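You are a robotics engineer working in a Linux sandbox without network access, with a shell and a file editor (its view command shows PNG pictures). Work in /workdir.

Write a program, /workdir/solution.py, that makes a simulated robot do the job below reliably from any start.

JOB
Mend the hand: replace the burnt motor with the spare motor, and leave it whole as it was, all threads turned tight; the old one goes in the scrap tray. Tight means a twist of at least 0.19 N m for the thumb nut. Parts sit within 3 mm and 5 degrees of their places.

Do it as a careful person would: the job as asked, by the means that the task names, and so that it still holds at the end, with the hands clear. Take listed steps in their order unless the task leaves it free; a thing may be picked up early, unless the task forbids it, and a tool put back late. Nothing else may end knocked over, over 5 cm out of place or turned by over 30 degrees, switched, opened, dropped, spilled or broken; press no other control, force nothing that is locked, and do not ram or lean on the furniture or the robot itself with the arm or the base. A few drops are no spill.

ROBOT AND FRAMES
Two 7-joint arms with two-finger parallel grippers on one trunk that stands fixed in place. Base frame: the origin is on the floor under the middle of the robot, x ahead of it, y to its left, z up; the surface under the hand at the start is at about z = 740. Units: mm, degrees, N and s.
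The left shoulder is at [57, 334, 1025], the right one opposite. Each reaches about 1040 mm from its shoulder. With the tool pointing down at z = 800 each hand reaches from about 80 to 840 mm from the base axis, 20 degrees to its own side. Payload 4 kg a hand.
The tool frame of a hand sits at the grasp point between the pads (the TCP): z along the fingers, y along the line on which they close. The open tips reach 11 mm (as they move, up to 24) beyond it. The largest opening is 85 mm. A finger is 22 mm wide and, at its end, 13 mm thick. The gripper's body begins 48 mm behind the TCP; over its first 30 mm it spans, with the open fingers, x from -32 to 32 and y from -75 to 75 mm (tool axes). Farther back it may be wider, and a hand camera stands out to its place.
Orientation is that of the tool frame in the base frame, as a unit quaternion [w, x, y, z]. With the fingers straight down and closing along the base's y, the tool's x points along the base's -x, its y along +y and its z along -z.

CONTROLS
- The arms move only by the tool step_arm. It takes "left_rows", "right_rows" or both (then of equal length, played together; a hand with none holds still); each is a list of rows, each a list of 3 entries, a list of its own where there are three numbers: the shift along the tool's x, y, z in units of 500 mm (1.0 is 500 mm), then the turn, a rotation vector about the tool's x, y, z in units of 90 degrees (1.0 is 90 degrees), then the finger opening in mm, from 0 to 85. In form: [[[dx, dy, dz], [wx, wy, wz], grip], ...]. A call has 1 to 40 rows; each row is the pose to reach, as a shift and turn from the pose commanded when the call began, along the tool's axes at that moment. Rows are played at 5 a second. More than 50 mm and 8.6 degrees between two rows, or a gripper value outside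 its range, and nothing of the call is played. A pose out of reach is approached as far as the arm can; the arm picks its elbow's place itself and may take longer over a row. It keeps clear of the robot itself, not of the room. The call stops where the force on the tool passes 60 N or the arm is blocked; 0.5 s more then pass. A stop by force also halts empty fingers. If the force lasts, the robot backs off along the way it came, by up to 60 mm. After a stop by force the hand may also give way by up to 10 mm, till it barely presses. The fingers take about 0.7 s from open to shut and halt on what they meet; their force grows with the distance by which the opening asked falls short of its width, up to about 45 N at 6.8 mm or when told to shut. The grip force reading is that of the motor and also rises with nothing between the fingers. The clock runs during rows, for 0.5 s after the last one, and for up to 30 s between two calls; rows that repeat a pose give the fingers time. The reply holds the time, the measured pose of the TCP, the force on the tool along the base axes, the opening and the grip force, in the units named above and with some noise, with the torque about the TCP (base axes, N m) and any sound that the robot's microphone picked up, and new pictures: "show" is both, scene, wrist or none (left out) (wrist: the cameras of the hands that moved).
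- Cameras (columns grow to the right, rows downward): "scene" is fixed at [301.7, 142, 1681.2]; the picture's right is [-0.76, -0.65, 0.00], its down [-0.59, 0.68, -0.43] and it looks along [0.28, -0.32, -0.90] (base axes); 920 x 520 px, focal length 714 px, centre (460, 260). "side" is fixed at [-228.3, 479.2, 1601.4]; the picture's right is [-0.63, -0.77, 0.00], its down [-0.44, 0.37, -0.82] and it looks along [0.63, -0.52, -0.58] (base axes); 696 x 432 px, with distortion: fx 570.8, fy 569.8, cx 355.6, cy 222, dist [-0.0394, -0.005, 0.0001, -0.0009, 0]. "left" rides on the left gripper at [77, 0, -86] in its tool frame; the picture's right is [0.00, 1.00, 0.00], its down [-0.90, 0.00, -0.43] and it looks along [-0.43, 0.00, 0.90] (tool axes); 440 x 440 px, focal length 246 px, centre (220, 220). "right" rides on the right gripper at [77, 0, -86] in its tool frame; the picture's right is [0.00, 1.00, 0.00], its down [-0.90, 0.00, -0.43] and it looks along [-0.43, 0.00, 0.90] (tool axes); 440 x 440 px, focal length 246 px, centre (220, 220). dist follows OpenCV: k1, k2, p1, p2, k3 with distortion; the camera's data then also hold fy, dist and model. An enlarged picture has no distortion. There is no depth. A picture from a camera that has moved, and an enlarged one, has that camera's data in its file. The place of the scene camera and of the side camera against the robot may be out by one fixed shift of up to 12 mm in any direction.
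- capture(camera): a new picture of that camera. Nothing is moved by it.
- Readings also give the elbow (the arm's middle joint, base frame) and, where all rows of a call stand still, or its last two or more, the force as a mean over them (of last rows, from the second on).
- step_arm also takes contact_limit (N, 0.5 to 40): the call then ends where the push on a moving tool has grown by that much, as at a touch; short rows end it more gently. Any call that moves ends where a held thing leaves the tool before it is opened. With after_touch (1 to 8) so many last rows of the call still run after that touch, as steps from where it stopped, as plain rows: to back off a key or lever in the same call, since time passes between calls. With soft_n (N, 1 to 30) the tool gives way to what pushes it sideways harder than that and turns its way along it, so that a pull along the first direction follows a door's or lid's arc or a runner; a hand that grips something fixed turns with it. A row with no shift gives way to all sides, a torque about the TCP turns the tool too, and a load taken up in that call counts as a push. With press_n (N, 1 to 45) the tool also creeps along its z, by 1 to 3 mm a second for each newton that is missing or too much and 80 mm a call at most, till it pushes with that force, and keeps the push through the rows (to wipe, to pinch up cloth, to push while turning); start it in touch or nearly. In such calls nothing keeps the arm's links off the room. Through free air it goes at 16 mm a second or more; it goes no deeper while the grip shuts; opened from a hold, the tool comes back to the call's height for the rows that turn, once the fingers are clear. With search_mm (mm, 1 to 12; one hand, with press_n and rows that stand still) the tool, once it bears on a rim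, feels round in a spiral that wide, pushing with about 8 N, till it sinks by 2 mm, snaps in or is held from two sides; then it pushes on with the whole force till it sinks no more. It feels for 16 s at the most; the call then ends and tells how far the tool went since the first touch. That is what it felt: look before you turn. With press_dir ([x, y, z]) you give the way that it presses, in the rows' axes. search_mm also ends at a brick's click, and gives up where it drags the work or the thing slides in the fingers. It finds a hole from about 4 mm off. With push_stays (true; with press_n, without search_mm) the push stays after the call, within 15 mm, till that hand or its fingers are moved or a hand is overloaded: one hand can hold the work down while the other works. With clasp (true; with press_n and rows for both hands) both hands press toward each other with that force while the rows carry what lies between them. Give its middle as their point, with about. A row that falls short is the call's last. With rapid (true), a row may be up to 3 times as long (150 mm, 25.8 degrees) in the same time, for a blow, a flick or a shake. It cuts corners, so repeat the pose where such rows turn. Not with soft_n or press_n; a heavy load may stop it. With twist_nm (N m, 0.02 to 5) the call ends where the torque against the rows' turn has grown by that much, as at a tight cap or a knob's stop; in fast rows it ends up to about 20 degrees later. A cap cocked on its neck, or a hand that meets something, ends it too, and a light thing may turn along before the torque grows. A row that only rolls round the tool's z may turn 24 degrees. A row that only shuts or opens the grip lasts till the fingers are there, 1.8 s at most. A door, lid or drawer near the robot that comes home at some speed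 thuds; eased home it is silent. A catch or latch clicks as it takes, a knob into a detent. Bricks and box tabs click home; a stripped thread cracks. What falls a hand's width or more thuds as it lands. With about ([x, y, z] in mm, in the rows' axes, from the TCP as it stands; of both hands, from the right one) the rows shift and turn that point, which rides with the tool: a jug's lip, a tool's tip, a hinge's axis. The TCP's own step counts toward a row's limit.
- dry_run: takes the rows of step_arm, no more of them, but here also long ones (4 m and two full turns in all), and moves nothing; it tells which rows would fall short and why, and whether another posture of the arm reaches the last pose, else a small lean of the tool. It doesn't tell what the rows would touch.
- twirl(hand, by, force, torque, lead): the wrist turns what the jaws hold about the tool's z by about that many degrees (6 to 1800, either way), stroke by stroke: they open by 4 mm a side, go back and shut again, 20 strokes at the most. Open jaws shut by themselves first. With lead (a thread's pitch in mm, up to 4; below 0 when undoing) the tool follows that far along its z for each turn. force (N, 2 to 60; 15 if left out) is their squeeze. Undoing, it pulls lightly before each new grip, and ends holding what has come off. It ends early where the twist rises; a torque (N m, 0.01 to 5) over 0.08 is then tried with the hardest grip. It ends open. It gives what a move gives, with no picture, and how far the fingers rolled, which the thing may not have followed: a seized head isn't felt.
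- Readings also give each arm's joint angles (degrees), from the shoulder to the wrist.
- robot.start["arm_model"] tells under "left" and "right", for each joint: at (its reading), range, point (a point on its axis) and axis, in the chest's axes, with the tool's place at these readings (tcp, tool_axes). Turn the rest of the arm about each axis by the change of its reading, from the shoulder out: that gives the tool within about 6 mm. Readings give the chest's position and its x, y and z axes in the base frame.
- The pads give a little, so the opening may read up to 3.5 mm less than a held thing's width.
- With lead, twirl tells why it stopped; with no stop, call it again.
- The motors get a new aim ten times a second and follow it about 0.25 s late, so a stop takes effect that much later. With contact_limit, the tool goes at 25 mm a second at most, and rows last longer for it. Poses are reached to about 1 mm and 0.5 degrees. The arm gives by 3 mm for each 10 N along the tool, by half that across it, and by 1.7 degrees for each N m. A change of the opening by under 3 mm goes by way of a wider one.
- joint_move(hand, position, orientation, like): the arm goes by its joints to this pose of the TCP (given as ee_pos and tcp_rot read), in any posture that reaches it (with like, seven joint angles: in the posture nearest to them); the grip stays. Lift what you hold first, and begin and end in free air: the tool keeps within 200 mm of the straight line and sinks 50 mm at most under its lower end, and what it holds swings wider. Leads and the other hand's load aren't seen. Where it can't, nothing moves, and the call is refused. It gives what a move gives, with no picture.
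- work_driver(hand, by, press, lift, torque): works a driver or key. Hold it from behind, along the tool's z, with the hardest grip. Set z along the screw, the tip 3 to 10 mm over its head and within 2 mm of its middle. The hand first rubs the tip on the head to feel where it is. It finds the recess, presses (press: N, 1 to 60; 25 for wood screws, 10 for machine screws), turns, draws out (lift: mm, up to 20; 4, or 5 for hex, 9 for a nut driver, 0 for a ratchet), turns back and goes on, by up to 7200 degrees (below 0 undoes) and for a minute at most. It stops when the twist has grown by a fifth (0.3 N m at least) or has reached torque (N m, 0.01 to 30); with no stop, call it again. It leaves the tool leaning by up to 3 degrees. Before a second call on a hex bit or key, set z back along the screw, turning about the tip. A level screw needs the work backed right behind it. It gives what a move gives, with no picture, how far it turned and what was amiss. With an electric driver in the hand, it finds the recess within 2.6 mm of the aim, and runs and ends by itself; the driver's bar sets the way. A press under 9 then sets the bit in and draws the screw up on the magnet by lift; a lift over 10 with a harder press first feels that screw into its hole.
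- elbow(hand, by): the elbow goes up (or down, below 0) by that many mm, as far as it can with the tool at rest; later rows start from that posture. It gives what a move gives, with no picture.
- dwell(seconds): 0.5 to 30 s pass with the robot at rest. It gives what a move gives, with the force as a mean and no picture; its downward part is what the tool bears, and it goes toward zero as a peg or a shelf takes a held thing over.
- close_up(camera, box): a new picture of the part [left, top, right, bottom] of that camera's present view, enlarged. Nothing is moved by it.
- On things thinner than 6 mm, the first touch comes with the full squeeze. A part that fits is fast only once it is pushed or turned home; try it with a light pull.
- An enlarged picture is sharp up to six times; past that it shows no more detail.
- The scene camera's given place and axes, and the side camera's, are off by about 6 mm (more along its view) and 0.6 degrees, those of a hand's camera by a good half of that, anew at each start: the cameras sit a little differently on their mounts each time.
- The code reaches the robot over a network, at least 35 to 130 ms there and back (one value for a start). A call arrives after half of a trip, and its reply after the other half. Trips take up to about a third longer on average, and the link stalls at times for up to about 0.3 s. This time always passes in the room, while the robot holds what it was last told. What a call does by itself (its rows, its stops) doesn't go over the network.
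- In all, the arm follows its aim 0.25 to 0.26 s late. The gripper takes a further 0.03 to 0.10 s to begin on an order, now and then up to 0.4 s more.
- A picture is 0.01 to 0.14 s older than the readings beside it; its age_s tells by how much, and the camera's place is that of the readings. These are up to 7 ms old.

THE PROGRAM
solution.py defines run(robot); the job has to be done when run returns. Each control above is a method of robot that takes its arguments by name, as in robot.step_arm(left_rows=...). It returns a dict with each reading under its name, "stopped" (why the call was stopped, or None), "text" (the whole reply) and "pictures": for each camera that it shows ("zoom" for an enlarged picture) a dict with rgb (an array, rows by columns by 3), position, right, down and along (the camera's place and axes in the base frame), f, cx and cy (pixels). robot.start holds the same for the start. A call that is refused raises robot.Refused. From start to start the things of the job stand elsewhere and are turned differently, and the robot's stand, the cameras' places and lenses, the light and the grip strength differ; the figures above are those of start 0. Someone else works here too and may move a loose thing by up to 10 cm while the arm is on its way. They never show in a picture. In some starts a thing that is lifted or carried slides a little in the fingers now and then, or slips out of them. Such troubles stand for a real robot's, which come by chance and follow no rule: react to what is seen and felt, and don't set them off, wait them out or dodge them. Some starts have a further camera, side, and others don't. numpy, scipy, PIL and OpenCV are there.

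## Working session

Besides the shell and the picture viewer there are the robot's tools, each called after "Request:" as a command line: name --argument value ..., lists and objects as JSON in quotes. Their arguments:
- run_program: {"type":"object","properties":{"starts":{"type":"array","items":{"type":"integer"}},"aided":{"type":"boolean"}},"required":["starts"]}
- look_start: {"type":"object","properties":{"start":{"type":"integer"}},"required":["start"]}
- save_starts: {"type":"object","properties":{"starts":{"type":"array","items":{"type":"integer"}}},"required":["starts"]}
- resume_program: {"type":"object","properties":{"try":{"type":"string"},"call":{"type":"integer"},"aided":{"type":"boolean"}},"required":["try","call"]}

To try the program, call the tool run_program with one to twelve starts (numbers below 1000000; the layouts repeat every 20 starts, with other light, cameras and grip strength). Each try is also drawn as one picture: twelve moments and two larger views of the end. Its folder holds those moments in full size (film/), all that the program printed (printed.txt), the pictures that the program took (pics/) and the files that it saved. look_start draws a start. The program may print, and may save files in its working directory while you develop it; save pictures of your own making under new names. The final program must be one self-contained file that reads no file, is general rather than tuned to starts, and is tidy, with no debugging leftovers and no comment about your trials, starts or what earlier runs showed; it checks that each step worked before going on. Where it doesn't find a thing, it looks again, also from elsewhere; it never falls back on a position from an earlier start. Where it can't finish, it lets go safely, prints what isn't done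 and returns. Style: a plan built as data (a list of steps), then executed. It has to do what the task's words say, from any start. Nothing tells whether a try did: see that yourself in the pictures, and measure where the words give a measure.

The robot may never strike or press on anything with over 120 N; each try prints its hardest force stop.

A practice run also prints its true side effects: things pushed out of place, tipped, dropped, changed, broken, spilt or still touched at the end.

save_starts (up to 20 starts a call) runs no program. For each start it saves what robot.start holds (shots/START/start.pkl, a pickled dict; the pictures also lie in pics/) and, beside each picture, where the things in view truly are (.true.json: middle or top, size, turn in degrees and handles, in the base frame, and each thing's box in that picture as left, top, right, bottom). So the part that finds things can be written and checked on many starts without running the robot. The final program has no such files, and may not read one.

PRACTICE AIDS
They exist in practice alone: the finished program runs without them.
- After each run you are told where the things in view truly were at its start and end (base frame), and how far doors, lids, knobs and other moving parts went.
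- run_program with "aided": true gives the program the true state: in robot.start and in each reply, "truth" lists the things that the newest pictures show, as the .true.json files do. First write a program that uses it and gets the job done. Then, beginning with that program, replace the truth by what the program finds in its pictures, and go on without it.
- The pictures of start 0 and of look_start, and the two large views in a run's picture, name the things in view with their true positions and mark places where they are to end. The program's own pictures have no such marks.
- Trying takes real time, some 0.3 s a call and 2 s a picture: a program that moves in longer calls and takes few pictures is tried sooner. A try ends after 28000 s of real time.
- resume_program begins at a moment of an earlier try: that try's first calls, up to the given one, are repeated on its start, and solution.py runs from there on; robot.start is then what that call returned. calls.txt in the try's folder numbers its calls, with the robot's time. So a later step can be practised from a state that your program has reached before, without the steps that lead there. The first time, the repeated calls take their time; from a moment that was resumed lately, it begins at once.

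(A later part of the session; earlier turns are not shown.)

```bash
        self.arm.play(route(self.arm.aim, above, 4) + route(above, near, 5) + route(near, goal, 1.5),
                      contact_limit=limit)
        self.check_hold()

    def look_at(self, point, distance):
        """Bring the camera to about that distance from a point, as steeply as the arm can."""
        arm, solids = self.arm, self.obstacles()
        inward = unit((arm.shoulder - point) * [1, 1, 0])
        poses = []
        for back, extra, yaw in itertools.product((0, 60, 120, 180), (0, 60, 120), range(0, 360, 30)):
            R = down(yaw)
            pose = Pose(point + UP * (distance + extra - 86) + inward * back - R[:, 0] * 45, R)
            seen = (pose @ arm.mount).local(point)
            if abs(seen[0]) < 0.6 * seen[2] and -0.65 * seen[2] < seen[1] < -0.05 * seen[2]:
                poses.append((back + 2 * extra + 0.3 * abs(arm.roll_to(pose)[0]), pose))
        for _, pose in sorted(poses, key=lambda entry: entry[0]):
            low = pose.at(np.vstack([[0, 0, TIP], self.load_points()]))[:, 2].min()
            if low > self.table + HEADROOM and self.suits(pose, arm.width, solids, 15):
                return self.travel(pose)
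        raise Trouble("the camera can't be brought over the place")

    def lookouts(self, middle, yaws):
        """Wide pictures from high above a point, with the tool at these yaws."""
        shoulder = self.arm.shoulder
        place = np.array([middle[0] - 30, middle[1], self.table + LOOKOUT])
        for yaw in yaws:
            pose = Pose(place, down(yaw))
            while norm(pose.at([0, 0, -WRIST]) - shoulder) > REACH - 15:
                pose.p += 10 * unit((shoulder - place) * [1, 1, 0])
            if self.fixed:
                self.travel(pose, 85)
            else:
                self.arm.play(route(self.arm.aim, pose, 40, self.arm.roll_to(pose)[0]) + [pose], 85)
            yield self.arm.picture()

    def scene_picture(self):
        return View(self.robot.capture(camera="scene")["pictures"]["scene"])

    # ---- finding things

    def sightings(self, view, part):
        """Places in a wide picture where the part could be, the nearest to its last place first."""
        kind, places = part.kind, []
        footprint = np.ptp(kind.body[:, 0]) * np.ptp(kind.body[:, 1])
        twins = [p.pose.at(UP * kind.height / 2) for p in self.parts.values()
                 if p is not part and p.kind is kind and p.pose and not p.lost]
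        for place, area, _ in view.blobs(kind.colour, self.table + kind.body[:, 2].mean()):
            ray = np.linspace(place, view.eye.p, 200)
            if (0.3 * footprint < area < 4 * footprint and norm(place - self.hand.p) < 520
                    and (self.card is None or self.card.gaps(ray).min() > 0)
                    and all(norm(ray - twin).min() > 22 for twin in twins)):
                places.append(place)
        last = (part.pose or self.hand).p
        return sorted(places, key=lambda place: norm(place - last))

    def inspect(self, part, place):
        """Look closely at a place; returns the part's pose if it stands there."""
        kind = part.kind
        self.look_at(place, 200)
        view = self.arm.close_up(place, kind.radius + 40)
        blobs = [blob for blob in view.blobs(kind.colour, place[2]) if blob[1] > 80]
        yaw = part.pose.yaw if part.pose else 0
        for middle, _, mask in sorted(blobs, key=lambda blob: norm(blob[0] - place))[:2]:
            yaws = (0, 60, 120) if kind.symmetry >= 180 else (0,)
            guesses = [Pose([middle[0], middle[1], self.table], spin(a)) for a in yaws]
            pose, _ = fit_silhouette(view, 1.6 * mask - 0.6, kind.body, guesses, 4)
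            spins = {0: (0,), 20: range(0, 20, 4)}.get(
                kind.symmetry, [a + b for a in range(0, kind.symmetry, 180) for b in (-6, -3, 0, 3, 6)])
            pose = match(view, kind, [pose.spun(a) for a in spins], 4, (3, 3, 0.3, 0, 0, 5))
            if pose:
                return pose.spun(yaw + wrap(pose.yaw - yaw, kind.symmetry or 1) - pose.yaw)
        return None

    def search(self, part):
        """Look for a part where it last was, then all over the bench."""
        def views():
            if part.pose:
                self.look_at(np.append(part.pose.p[:2], self.table), 280)
                yield self.arm.picture()
            yield self.scene_picture()
            yield from self.lookouts(self.hand.p, (30, 150, 270))

        for view in views():
            for place in self.sightings(view, part)[:3]:
                pose = self.inspect(part, place)
                if pose:
                    part.pose, part.lost = pose, False
                    return
        raise Trouble(f"the {part.name} is nowhere to be seen")

    def find_tray(self, view):
        """Updates the tray's pose if the picture shows most of it."""
        red = view.mask("red")
        for place, area, _ in sorted(view.blobs("red", self.table + 13), key=lambda b: -b[1])[:1]:
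            if area > 2500:
                guesses = [Pose(place - 13 * UP, spin(a)) for a in (0, 60, 120)]
                weights = red - 1.0 * view.mask("table")
                pose, _ = fit_silhouette(view, weights, TRAY, guesses, 15)
                if view.inside(view.project(pose.at(TRAY))).sum() >= 6:
                    self.tray = pose
                    return True
        return False

    def map_table(self, views):
        """Works out how much bare table there is round each point near the hand."""
        span = np.arange(-380, 381, CELL)
        cells = np.stack(np.meshgrid(span, span, [0], indexing="ij"), -1)[:, :, 0] + self.hand.p
        bare = np.any([sample(bare_table(view), view.project(cells)) for view in views], axis=0)
        room = CELL * cv2.distanceTransform(np.pad(bare, 1).astype(np.uint8), cv2.DIST_L2, 5)
        self.cells, self.room = cells[::3, ::3].reshape(-1, 3), room[1:-1:3, 1:-1:3].ravel()

    # ---- taking and placing things

    def backed_off(self, pose, part):
        """The tool drawn back along its fingers till they are over the part and any loose thing."""
        top = max(part.pose.at(np.vstack(part.kind.bulk))[:, 2].max() + 10, self.table + HEADROOM)
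        return pose.nudged([0, 0, (top - pose.at(UP * TIP)[2]) / pose.R[2, 2], 0, 0, 0])

    def opening(self, part, grasp):
        return grasp.width + (16 if not part.on_seat else 5.5 if part.kind is NUT else 8)

    def choose_grasp(self, part, wrist):
        """The plainest grasp that can be made, if possible one that also suits the part's seat."""
        solids, choices = self.obstacles(part), []
        for grasp in grasps(part.kind):
            if not (part.on_seat and grasp.awkwardness):
                cost = abs(self.arm.roll_to(part.pose @ grasp.tool)[1] - wrist) / 700
                choices.append((grasp.awkwardness + cost + 0.6 * self.misfits(part, grasp), grasp))
        for _, grasp in sorted(choices, key=lambda choice: choice[0]):
            pose, opening = part.pose @ grasp.tool, self.opening(part, grasp)
            if all(self.suits(p, opening, solids, 0.5 if part.on_seat else 3)
                   for p in [pose] + route(pose, self.backed_off(pose, part), 15)):
                return grasp
        raise Trouble(f"the {part.name} can't be taken where it is")

    def misfits(self, part, grasp):
        """Whether the part can't be seated in this grasp."""
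        return grasp.awkwardness > 0 or (part.kind is not NUT and not self.suits(
            part.seat @ grasp.tool, grasp.width + 8, self.fixed, 0.5))

    def take(self, part, wrist=None):
        """Close the fingers on a part, wherever it is; returns the grasp."""
        arm, kind = self.arm, part.kind
        for _ in range(3):
            if part.lost or part.pose is None:
                self.search(part)
            grasp = self.choose_grasp(part, arm.wrist if wrist is None else wrist)
            self.travel(self.backed_off(part.pose @ grasp.tool, part), self.opening(part, grasp))
            seen = self.see(part, part.pose)
            if seen:
                break
            part.lost = True
        else:
            raise Trouble(f"the {part.name} isn't where it was seen")
        part.pose = seen
        goal = seen @ grasp.tool
        self.creep(self.backed_off(goal, part), goal, 3)
        if norm(arm.pose.p - goal.p) > 3:
            raise Trouble(f"the fingers met something on their way to the {part.name}")
        arm.jaws(0)
        if abs(arm.width - grasp.width) > 3:
            raise Trouble(f"the fingers shut to {arm.width:.1f} mm, not on the {part.name}")
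        hold = Pose(arm.pose.local(seen.p) * [1, 0, 1], grasp.tool.R.T)
        self.load, self.hold, self.hold_width = part, hold, arm.width
        return grasp

    def see(self, part, expected):
        """The exact pose of a resting part that is within a few mm of the expected one, or None."""
        kind = part.kind
        view = self.arm.close_up(expected.at(UP * kind.height / 2), kind.radius + 12)
        spins = (0, -4, 4, -8, 8) if kind.symmetry else (0,)
        return match(view, kind, [expected.spun(a) for a in spins], 6,
                     (3, 3, 0.3, 0, 0, 5 * bool(kind.symmetry)))

    def lift(self):
        """Draw the held part out of its place."""
        part = self.load
        goal = self.arm.aim.raised(part.kind.engagement + 5) if part.on_seat \
            else self.backed_off(self.arm.aim, part)
        free = self.arm.move(goal, step=4, contact_limit=12)
        self.check_hold()
        if not free:
            raise Trouble(f"the {part.name} is caught on something")

    def see_hold(self):
        """Measures how the part sits in the fingers, in case it has slid."""
        arm, kind = self.arm, self.load.kind
        expected = arm.pose @ self.hold
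        view = arm.close_up(expected.at(UP * kind.height * 0.7), kind.radius + 10)
        pads = Pose(arm.pose.at(UP * (TIP - 6)), arm.pose.R)
        guesses = [pads.nudged([0, 0, 0, 0, pitch, 0]) @ pads.inverse() @ expected
                   for pitch in (0, 6, -6, 13, -13, 22, -22)]
        closing = np.abs(self.hold.R[1])
        spread = np.concatenate([1.5 - 1.1 * closing, 0.3 + 3 * closing])
        spread[5] = {NUT.colour: 0, GEAR.colour: 4}.get(kind.colour, 0.5)
        seen = match(view, kind, guesses, 6, spread)
        if seen:
            self.hold = arm.pose.inverse() @ seen

    def set_down(self, goal, above, slow, overshoot=5):
        """Carry the held part over a pose and lower it till it touches; returns the gap left."""
        part = self.load
        self.travel(goal.raised(above) @ self.hold.inverse())
        self.see_hold()
        self.creep(goal.raised(above) @ self.hold.inverse(),
                   goal.raised(-overshoot) @ self.hold.inverse(), slow + overshoot, limit=3)
        part.pose = self.arm.pose @ self.hold
        return part.pose.p[2] - goal.p[2]

    def release(self, pose, extra=8):
        """Let go of the held part, which rests at this pose, and draw the fingers off it."""
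        arm, part = self.arm, self.load
        self.load, part.pose = None, pose
        arm.jaws(min(85, self.hold_width + extra))
        arm.move(self.backed_off(arm.aim, part), step=5, contact_limit=8)

    def choose_spot(self):
        """A free place on the table for the held part, from which it is easy to take again."""
        part, solids = self.load, self.obstacles()
        kind, now = part.kind, self.arm.aim @ self.hold
        free = self.room > kind.radius + 15
        for solid in solids:
            free &= solid.gaps(self.cells + 3 * UP) > kind.radius + 28
        costs = norm(self.cells - part.seat.p * [1, 1, 0] - self.table * UP) - 1.5 * np.minimum(self.room, 80)
        plain = [g for g in grasps(kind) if not g.awkwardness and not self.misfits(part, g)]
        for k in np.flatnonzero(free)[np.argsort(costs[free])]:
            for angle in (0, 30, -30, 60, -60, 90, -90, 120, -120, 150, -150, 180):
                spot = Pose(self.cells[k], spin(now.yaw + angle))
                tool = spot @ self.hold.inverse()
                if (self.suits(tool.raised(1), self.hold_width + 16, solids, 12)
                        and self.arm.reaches(tool.raised(130))
                        and any(self.suits(spot @ g.tool, g.width + 16, solids, 12)
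                                and self.arm.reaches((spot @ g.tool).raised(130)) for g in plain)):
                    return spot
        raise Trouble(f"there is no free place on the table for the {part.name}")

    def park(self):
        """Stand the held part on a free place of the table."""
        part, spot = self.load, self.choose_spot()
        if self.set_down(spot, HEADROOM, 7) > 5:
            self.room = np.minimum(self.room, norm(self.cells - spot.p))
            raise Trouble(f"something is in the way of the {part.name} on the table")
        self.release(Pose(np.append(part.pose.p[:2], self.table), spin(part.pose.yaw)), 14)

    def fetch(self, part):
        """Get a part into the fingers in a grasp that suits its seat."""
        for _ in range(3):
            if self.load is part:
                self.park()
            grasp = self.take(part)
            self.lift()
            if not self.misfits(part, grasp):
                return
        raise Trouble(f"the {part.name} can't be taken in a grasp that suits its seat")

    def insert(self, goal):
        """Lower the held part onto or into its seat, feeling for it if it meets the rim."""
        arm, part = self.arm, self.load
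        above = part.kind.engagement + 6 - (goal.p[2] - part.seat.p[2])
        for _ in range(3):
            gap = self.set_down(goal, above, above, 3)
            if gap > 2.5:
                arm.play([arm.aim] * 2, press_n=6, search_mm=3, press_dir=list(-arm.aim.R[2]))
                self.check_hold()
                part.pose = arm.pose @ self.hold
                gap = part.pose.p[2] - goal.p[2]
            if abs(gap) < 2.5:
                return
            arm.move(arm.aim.raised(above - gap), step=4, contact_limit=15)
            self.check_hold()
        raise Trouble(f"the {part.name} doesn't go home")

    def withdraw(self):
        """After trouble, get the fingers clear; what is held stays held if it comes along."""
        arm = self.arm
        if self.load is not None and arm.width < self.hold_width / 2:
            self.load.pose, self.load.lost, self.load = arm.pose @ self.hold, True, None
        if self.load is None and arm.grip < arm.width:
            arm.jaws(min(85, arm.width + 6))
        rise = self.table + 150 - arm.pose.p[2]
        if rise > 0 and not arm.move(arm.aim.raised(rise), step=5, contact_limit=12) and self.load:
            self.release(arm.pose @ self.hold, 6)


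E
cat > 6_steps.py <<'E'
# ------------------------------------------------------------------------------------ the steps

RUNNING_TWIST, TIGHT_TWIST, LEAST_TWIST = 0.12, 0.30, 0.22
# Views of the nuts that tell the camera's place on its mount: tool yaw, lean, height, nut.
CALIBRATION = ((250, 0, 130, None), (270, 20, 45, 0), (260, 0, 45, 1), (180, 0, 45, None),
               (100, 0, 45, 0), (90, 25, 45, 1), (20, 15, 55, None))


def survey(bench):
    """Find the hand, choose the arm, and look over the bench from above."""
    robot, table = bench.robot, bench.table
    arms = {side: Arm(robot, side) for side in ("left", "right")}
    if bench.arm is not None:
        for arm in arms.values():
            arm.read(robot.dwell(seconds=0.5))
            arm.take_pose_as_aim()

    def views():
        for camera in ("left", "right", "scene"):
            yield View(robot.start["pictures"][camera])
        for side, y in (("left", 200), ("right", -200)):
            bench.arm = arms[side]
            yield from bench.lookouts((550, y), (30, 90))
            step_aside(bench.arm, table)
            yield bench.scene_picture()

    nuts = next((pair for view in views() if (pair := nut_pair(view, table)) is not None), None)
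    if nuts is None:
        raise Trouble("the hand's two thumb nuts are nowhere to be seen")
    bench.arm, idle = sorted(arms.values(), key=lambda arm: norm(arm.shoulder - nuts.mean(0)) - 40 * (arm.side == "left"))
    step_aside(idle, table)
    bench.views = list(bench.lookouts(nuts.mean(0) + [0, 40, 0], (30, 140, 250)))
    pairs = [pair for view in bench.views if (pair := nut_pair(view, table)) is not None]
    if not pairs:
        raise Trouble("the thumb nuts don't show from above")
    bench.nuts = np.mean([sorted(pair, key=lambda nut: norm(nut - nuts[0])) for pair in pairs], 0)
    card, _ = max((find_card(view, table) for view in bench.views), key=lambda found: found[1])
    if card:
        bench.card = Solid(card.at(CARD))
    stand = Pose(bench.nuts.mean(0) * [1, 1, 0] + table * UP, spin(bearing(nuts[1] - nuts[0])))
    bench.fixed = [Solid(stand.at(box((-170, 170), (-96, 96), (0, 80)))),
                   Solid(stand.at(box((-61, 61), (-42, 42), (0, 109))))] + [bench.card] * bool(card)


def step_aside(arm, table):
    goal = Pose([330, 1.45 * arm.shoulder[1], table + 390], down(40))
    arm.play(route(arm.aim, goal, 40, arm.roll_to(goal)[0]))


def calibrate(bench):
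    """Measure the two nuts, and with them how the camera sits on its mount."""
    arm, nuts, sights = bench.arm, bench.nuts.copy(), []
    top = 14 * UP

    def misses(x):
        pair = x[6:].reshape(2, 3)
        rows = [x[:3] / 3, x[3:6] / 0.3, [(norm(pair[1] - pair[0]) - 2 * STUD_X) / 0.05,
                                          np.ptp(pair[:, 2]) / 0.05, (pair[0, 2] - bench.nuts[0, 2]) / 10]]
        for view, k, pixel in sights:
            view.eye = view.stated.nudged(x[:6])
            rows.append((view.project(pair[k] + top) - pixel) / view.scale(pair[k]) / 0.1)
        return np.concatenate(rows)

    for yaw, lean, height, over in CALIBRATION:
        target = (nuts.mean(0) if over is None else (nuts.mean(0) + nuts[over]) / 2) + top
        inward = np.cross(UP, unit((arm.shoulder - target) * [1, 1, 0]))
        R = turn(inward * lean) @ down(yaw)
        poses = [Pose(target - R[:, 2] * (height + extra), R) for extra in (0, 20, 50, 100)]
        pose = next((p for p in poses if bench.suits(p, 85, bench.fixed, 12)), None)
        if pose is None:
            continue
        bench.travel(pose, 85)
        for k in (0, 1):
            view = arm.close_up(nuts[k] + top, 26)
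            seen = match(view, NUT, [Pose(nuts[k])], 10, (5, 5, 5, 0, 0, 0))
            if seen:
                sights.append((view, k, view.project(seen.at(top))))
        fit = least_squares(misses, np.append(arm.mount_error, nuts), loss="soft_l1", f_scale=2)
        arm.mount_error, nuts = fit.x[:6], fit.x[6:].reshape(2, 3)
    if len(sights) < 8 or np.median(np.abs(fit.fun[9:])) > 3:
        raise Trouble("the views of the nuts don't agree")
    bench.nuts, bench.table = nuts, nuts[:, 2].mean() - NUT_Z


def take_stock(bench):
    """Tell which way the hand lies and which motor is burnt; find the tray, the spare and room."""
    middle = bench.nuts.mean(0)
    bench.look_at(middle, 170)
    view = bench.arm.close_up(middle - 20 * UP, 55)
    blueness = np.log((view.balanced[..., 2] + 0.05) / (view.balanced[..., 0] + 0.05))
    scores = []
    for way, side in itertools.product((0, 180), (1, -1)):
        hand = Pose(middle - NUT_Z * UP, spin(bearing(bench.nuts[1] - bench.nuts[0]) + way))
        patch = box((-22, -18, -15), side * MOTOR_Y + np.array([-3, 0, 3]), (GEAR_Z,))
        scores.append((np.median(sample(blueness, view.project(hand.at(patch)))), side, hand))
    second, (best, side, hand) = sorted(scores, key=lambda score: score[0])[-2:]
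    if best - second[0] < 0.06:
        raise Trouble("the sound motor doesn't show through the guard")

    def fitted(name, kind, *place):
        return Part(name, kind, hand @ Pose(place), hand @ Pose(place))

    parts = [fitted("first nut", NUT, -STUD_X, 0, NUT_Z), fitted("second nut", NUT, STUD_X, 0, NUT_Z),
             fitted("guard", GUARD, 0, 0, GUARD_Z),
             fitted("gear", GEAR, MOTOR_X + SHAFT_X, -side * MOTOR_Y, GEAR_Z),
             fitted("burnt motor", BURNT_MOTOR, MOTOR_X, -side * MOTOR_Y, MOTOR_Z),
             fitted("other gear", GEAR, MOTOR_X + SHAFT_X, side * MOTOR_Y, GEAR_Z),
             fitted("other motor", GOOD_MOTOR, MOTOR_X, side * MOTOR_Y, MOTOR_Z)]
    spare = Part("spare motor", GOOD_MOTOR, parts[4].seat)
    bench.hand, bench.parts = hand, {part.name: part for part in parts + [spare]}
    bench.fixed = [Solid(hand.at(piece)) for piece in HAND_PIECES] + [bench.card] * bool(bench.card)
    for view in bench.views:
        view.eye = view.stated.nudged(bench.arm.mount_error)
    bench.map_table(bench.views)
    if not any(bench.find_tray(view) for view in bench.views):
        bench.find_tray(bench.scene_picture())
    for place in [place for view in bench.views for place in bench.sightings(view, spare)][:1]:
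        spare.pose = Pose(np.append(place[:2], bench.table))
    spare.lost = spare.pose is None


def regrip_nut(bench, nut, height, wrist):
    """Open the fingers and bring them round the nut's axis for a new stroke."""
    arm = bench.arm
    tool = Pose(nut.seat.p + UP * (height + NUT.grip_height + TIP - NUT.grip_depth), down(arm.aim.yaw + 180))
    arm.move(tool, bench.hold_width + 5.5)
    arm.roll(wrist - arm.wrist)


def holds_fast(bench):
    """Whether the held nut stays on its thread under a light pull."""
    fast = not bench.arm.move(bench.arm.aim.raised(4), step=1, contact_limit=4)
    bench.check_hold()
    return fast


def unscrew(bench, nut):
    """Turn the held nut till it is free of its thread."""
    arm, height = bench.arm, 0.0
    for stroke in range(14):
        angle = -ROLL_RANGE - arm.wrist
        height -= arm.roll(angle, angle / 360 * THREAD_PITCH) / 360 * THREAD_PITCH
        bench.check_hold()
        if height > THREAD_LENGTH - 2 and not holds_fast(bench):
            bench.hold.p[2] = TIP - NUT.grip_depth + NUT.grip_height
            return
        regrip_nut(bench, nut, min(height, THREAD_LENGTH), ROLL_RANGE)
        arm.jaws(bench.hold_width - 5 if stroke < 8 else 0)
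    raise Trouble(f"the {nut.name} doesn't come off")


def take_off(bench, part):
    """Get a part out of the hand and into the fingers."""
    if bench.load is not part:
        bench.take(part, ROLL_RANGE if part.kind is NUT and part.on_seat else None)
        if part.on_seat and part.kind is NUT:
            unscrew(bench, part)
        elif part.on_seat and part.kind is GEAR:
            part.seat = Pose(part.seat.p, part.pose.R)
        bench.lift()
        if part.kind is NUT:
            bench.arm.jaws(0)


def set_aside(bench, name):
    part = bench.parts[name]
    take_off(bench, part)
    bench.park()
    if not bench.see(part, part.pose):
        part.lost = True


def scrap(bench, name):
    """Take the burnt motor out and stand it in the scrap tray."""
    arm, part = bench.arm, bench.parts[name]
    take_off(bench, part)
    for _ in range(2):
        if bench.tray is not None:
            bench.look_at(bench.tray.p, 270)
            if bench.find_tray(arm.picture()):
                break
        bench.find_tray(bench.scene_picture())
    else:
        raise Trouble("the scrap tray is nowhere to be seen")
    tray, solids, goals = bench.tray, bench.obstacles(bench.tray), []
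    for x, y, yaw, pitch in itertools.product((0, -20, 20), (0, -8, 8), range(0, 360, 20),
                                              (0, 12, -12, 22, -22, 32, -32, 42, -42)):
        R = spin(yaw) @ turn([0, pitch, 0])
        goal = Pose(tray.at([x, y, 4 + 17 * abs(R[2, 0])]), R)
        goals.append((abs(pitch) + abs(x) + abs(y) + abs(wrap(yaw - (arm.aim @ bench.hold).yaw)) / 20, goal))
    for _, goal in sorted(goals, key=lambda entry: entry[0]):
        tool = goal @ bench.hold.inverse()
        if arm.reaches(tool.raised(HEADROOM + 10)) and bench.suits(tool, 36, solids, 10):
            break
    else:
        raise Trouble("the scrap tray is out of reach")
    if bench.set_down(goal, HEADROOM, 8) > 8:
        raise Trouble("the burnt motor met something above the tray's floor")
    bench.release(Pose(np.append(goal.p[:2], bench.table + 4), spin(goal.yaw)), 14)
    bench.look_at(tray.p, 230)
    view = arm.close_up(tray.p, 100)
    bench.find_tray(view)
    inside = [area for place, area, _ in view.blobs("brown", bench.table + 20)
              if np.all(np.abs(bench.tray.local(place)[:2]) < (56, 41))]
    if max(inside, default=0) < 200:
        part.lost = True
        raise Trouble("the burnt motor doesn't show in the tray")


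def fit(bench, name):
    """Put a part in its seat and see that it sits there."""
    part = bench.parts[name]
    if part.kind is GEAR:
        part.seat = Pose(bench.parts["spare motor"].pose.at([SHAFT_X, 0, GEAR_Z - MOTOR_Z]), part.seat.R)
    bench.fetch(part)
    bench.insert(part.seat)
    bench.release(part.seat)
    seen = bench.see(part, part.seat)
    if not seen or norm(seen.p - part.seat.p) > 2.5 or abs(wrap(seen.yaw - part.seat.yaw)) > 4:
        raise Trouble(f"the {name} doesn't sit in its place")
    part.pose = seen


def screw_on(bench, name):
    """Set a nut on its stud and turn it till the thread has taken it."""
    arm, nut = bench.arm, bench.parts[name]
    bench.fetch(nut)
    goals = [nut.seat.raised(THREAD_LENGTH).spun(angle) for angle in range(0, 360, 10)]
    bench.insert(min(goals, key=lambda goal: abs(arm.roll_to(goal @ bench.hold.inverse())[1] + 150)))
    axis = Pose(nut.seat.p)
    start = axis.inverse() @ arm.aim
    arm.play([axis.spun(-angle) @ start for angle in np.arange(8, ROLL_RANGE - arm.wrist - 8, 8)],
             press_n=4, press_dir=list(-arm.aim.R[2]))
    bench.check_hold()
    if not holds_fast(bench):
        raise Trouble(f"the thread hasn't taken the {name}")
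    nut.pose = nut.seat.raised(THREAD_LENGTH - 0.8 * THREAD_PITCH)


def tighten(bench, name):
    """Run a nut down and turn it tight."""
    arm, nut = bench.arm, bench.parts[name]
    if bench.load is not nut:
        bench.take(nut, -ROLL_RANGE)
    height = nut.pose.p[2] - nut.seat.p[2]
    for _ in range(14):
        if arm.wrist > ROLL_RANGE - 60:
            regrip_nut(bench, nut, height, -ROLL_RANGE)
        arm.jaws(bench.hold_width - 4)
        angle = ROLL_RANGE - 25 - arm.wrist
        turned = arm.roll(angle, min(height, angle / 360 * THREAD_PITCH), twist_nm=RUNNING_TWIST)
        height = max(0.0, height - turned / 360 * THREAD_PITCH)
        nut.pose = nut.seat.raised(height)
        bench.check_hold()
        if arm.stopped:
            regrip_nut(bench, nut, height, arm.wrist - 15)
            arm.jaws(0)
            arm.roll(38, step=1.0, twist_nm=TIGHT_TWIST)
            if arm.stopped and height < 1.5:
                break
    else:
        raise Trouble(f"the {name} doesn't come tight")
    bench.release(nut.seat, 5.5)


def check_and_clear(bench):
    """See from above that the hand is whole, and take the arm away."""
    bench.look_at(bench.hand.at(UP * NUT_Z), 170)
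    amiss = [name for name in ("first nut", "second nut", "guard")
             if not bench.see(bench.parts[name], bench.parts[name].seat)]
    bench.travel(bench.arm.aim.raised(60), 85)
    if amiss:
        raise Trouble("not seen in place: " + ", ".join(amiss))


PLAN = [
    ("survey the bench", survey),
    ("calibrate the hand camera", calibrate),
    ("tell the parts", take_stock),
    ("take off the first nut", set_aside, "first nut"),
    ("take off the second nut", set_aside, "second nut"),
    ("take off the guard", set_aside, "guard"),
    ("take off the gear", set_aside, "gear"),
    ("put the burnt motor in the scrap tray", scrap, "burnt motor"),
    ("fit the spare motor", fit, "spare motor"),
    ("fit the gear", fit, "gear"),
    ("fit the guard", fit, "guard"),
    ("put on the first nut", screw_on, "first nut"),
    ("tighten the first nut", tighten, "first nut"),
    ("put on the second nut", screw_on, "second nut"),
    ("tighten the second nut", tighten, "second nut"),
    ("check the hand", check_and_clear),
]
ATTEMPTS = 5


def carry_out(bench, words, action, *arguments):
    """Do one step, again after trouble; returns whether it got done."""
    for _ in range(ATTEMPTS):
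        try:
            action(bench, *arguments)
            print("done:", words)
            return True
        except (Trouble, bench.robot.Refused) as trouble:
            print(f"trouble ({words}): {trouble}")
            if bench.arm is not None:
                bench.withdraw()
    return False


def let_go(bench):
    """Leave nothing in the fingers, and the arm clear of the work."""
    if bench.load is not None and not carry_out(bench, "put down what is held", Bench.park):
        bench.arm.move(bench.arm.aim.raised(-200), step=3, contact_limit=3)
        bench.release(bench.arm.pose @ bench.hold)
    if bench.arm is not None:
        bench.withdraw()


def run(robot, bench=None, first=0):
    bench = bench or Bench(robot)
    for k, step in list(enumerate(PLAN))[first:]:
        if not carry_out(bench, *step):
            let_go(bench)
            print("not done:", "; ".join(words for words, *_ in PLAN[k:]))
            return
    print("the hand is mended")
E
```

```text
(no output)
```

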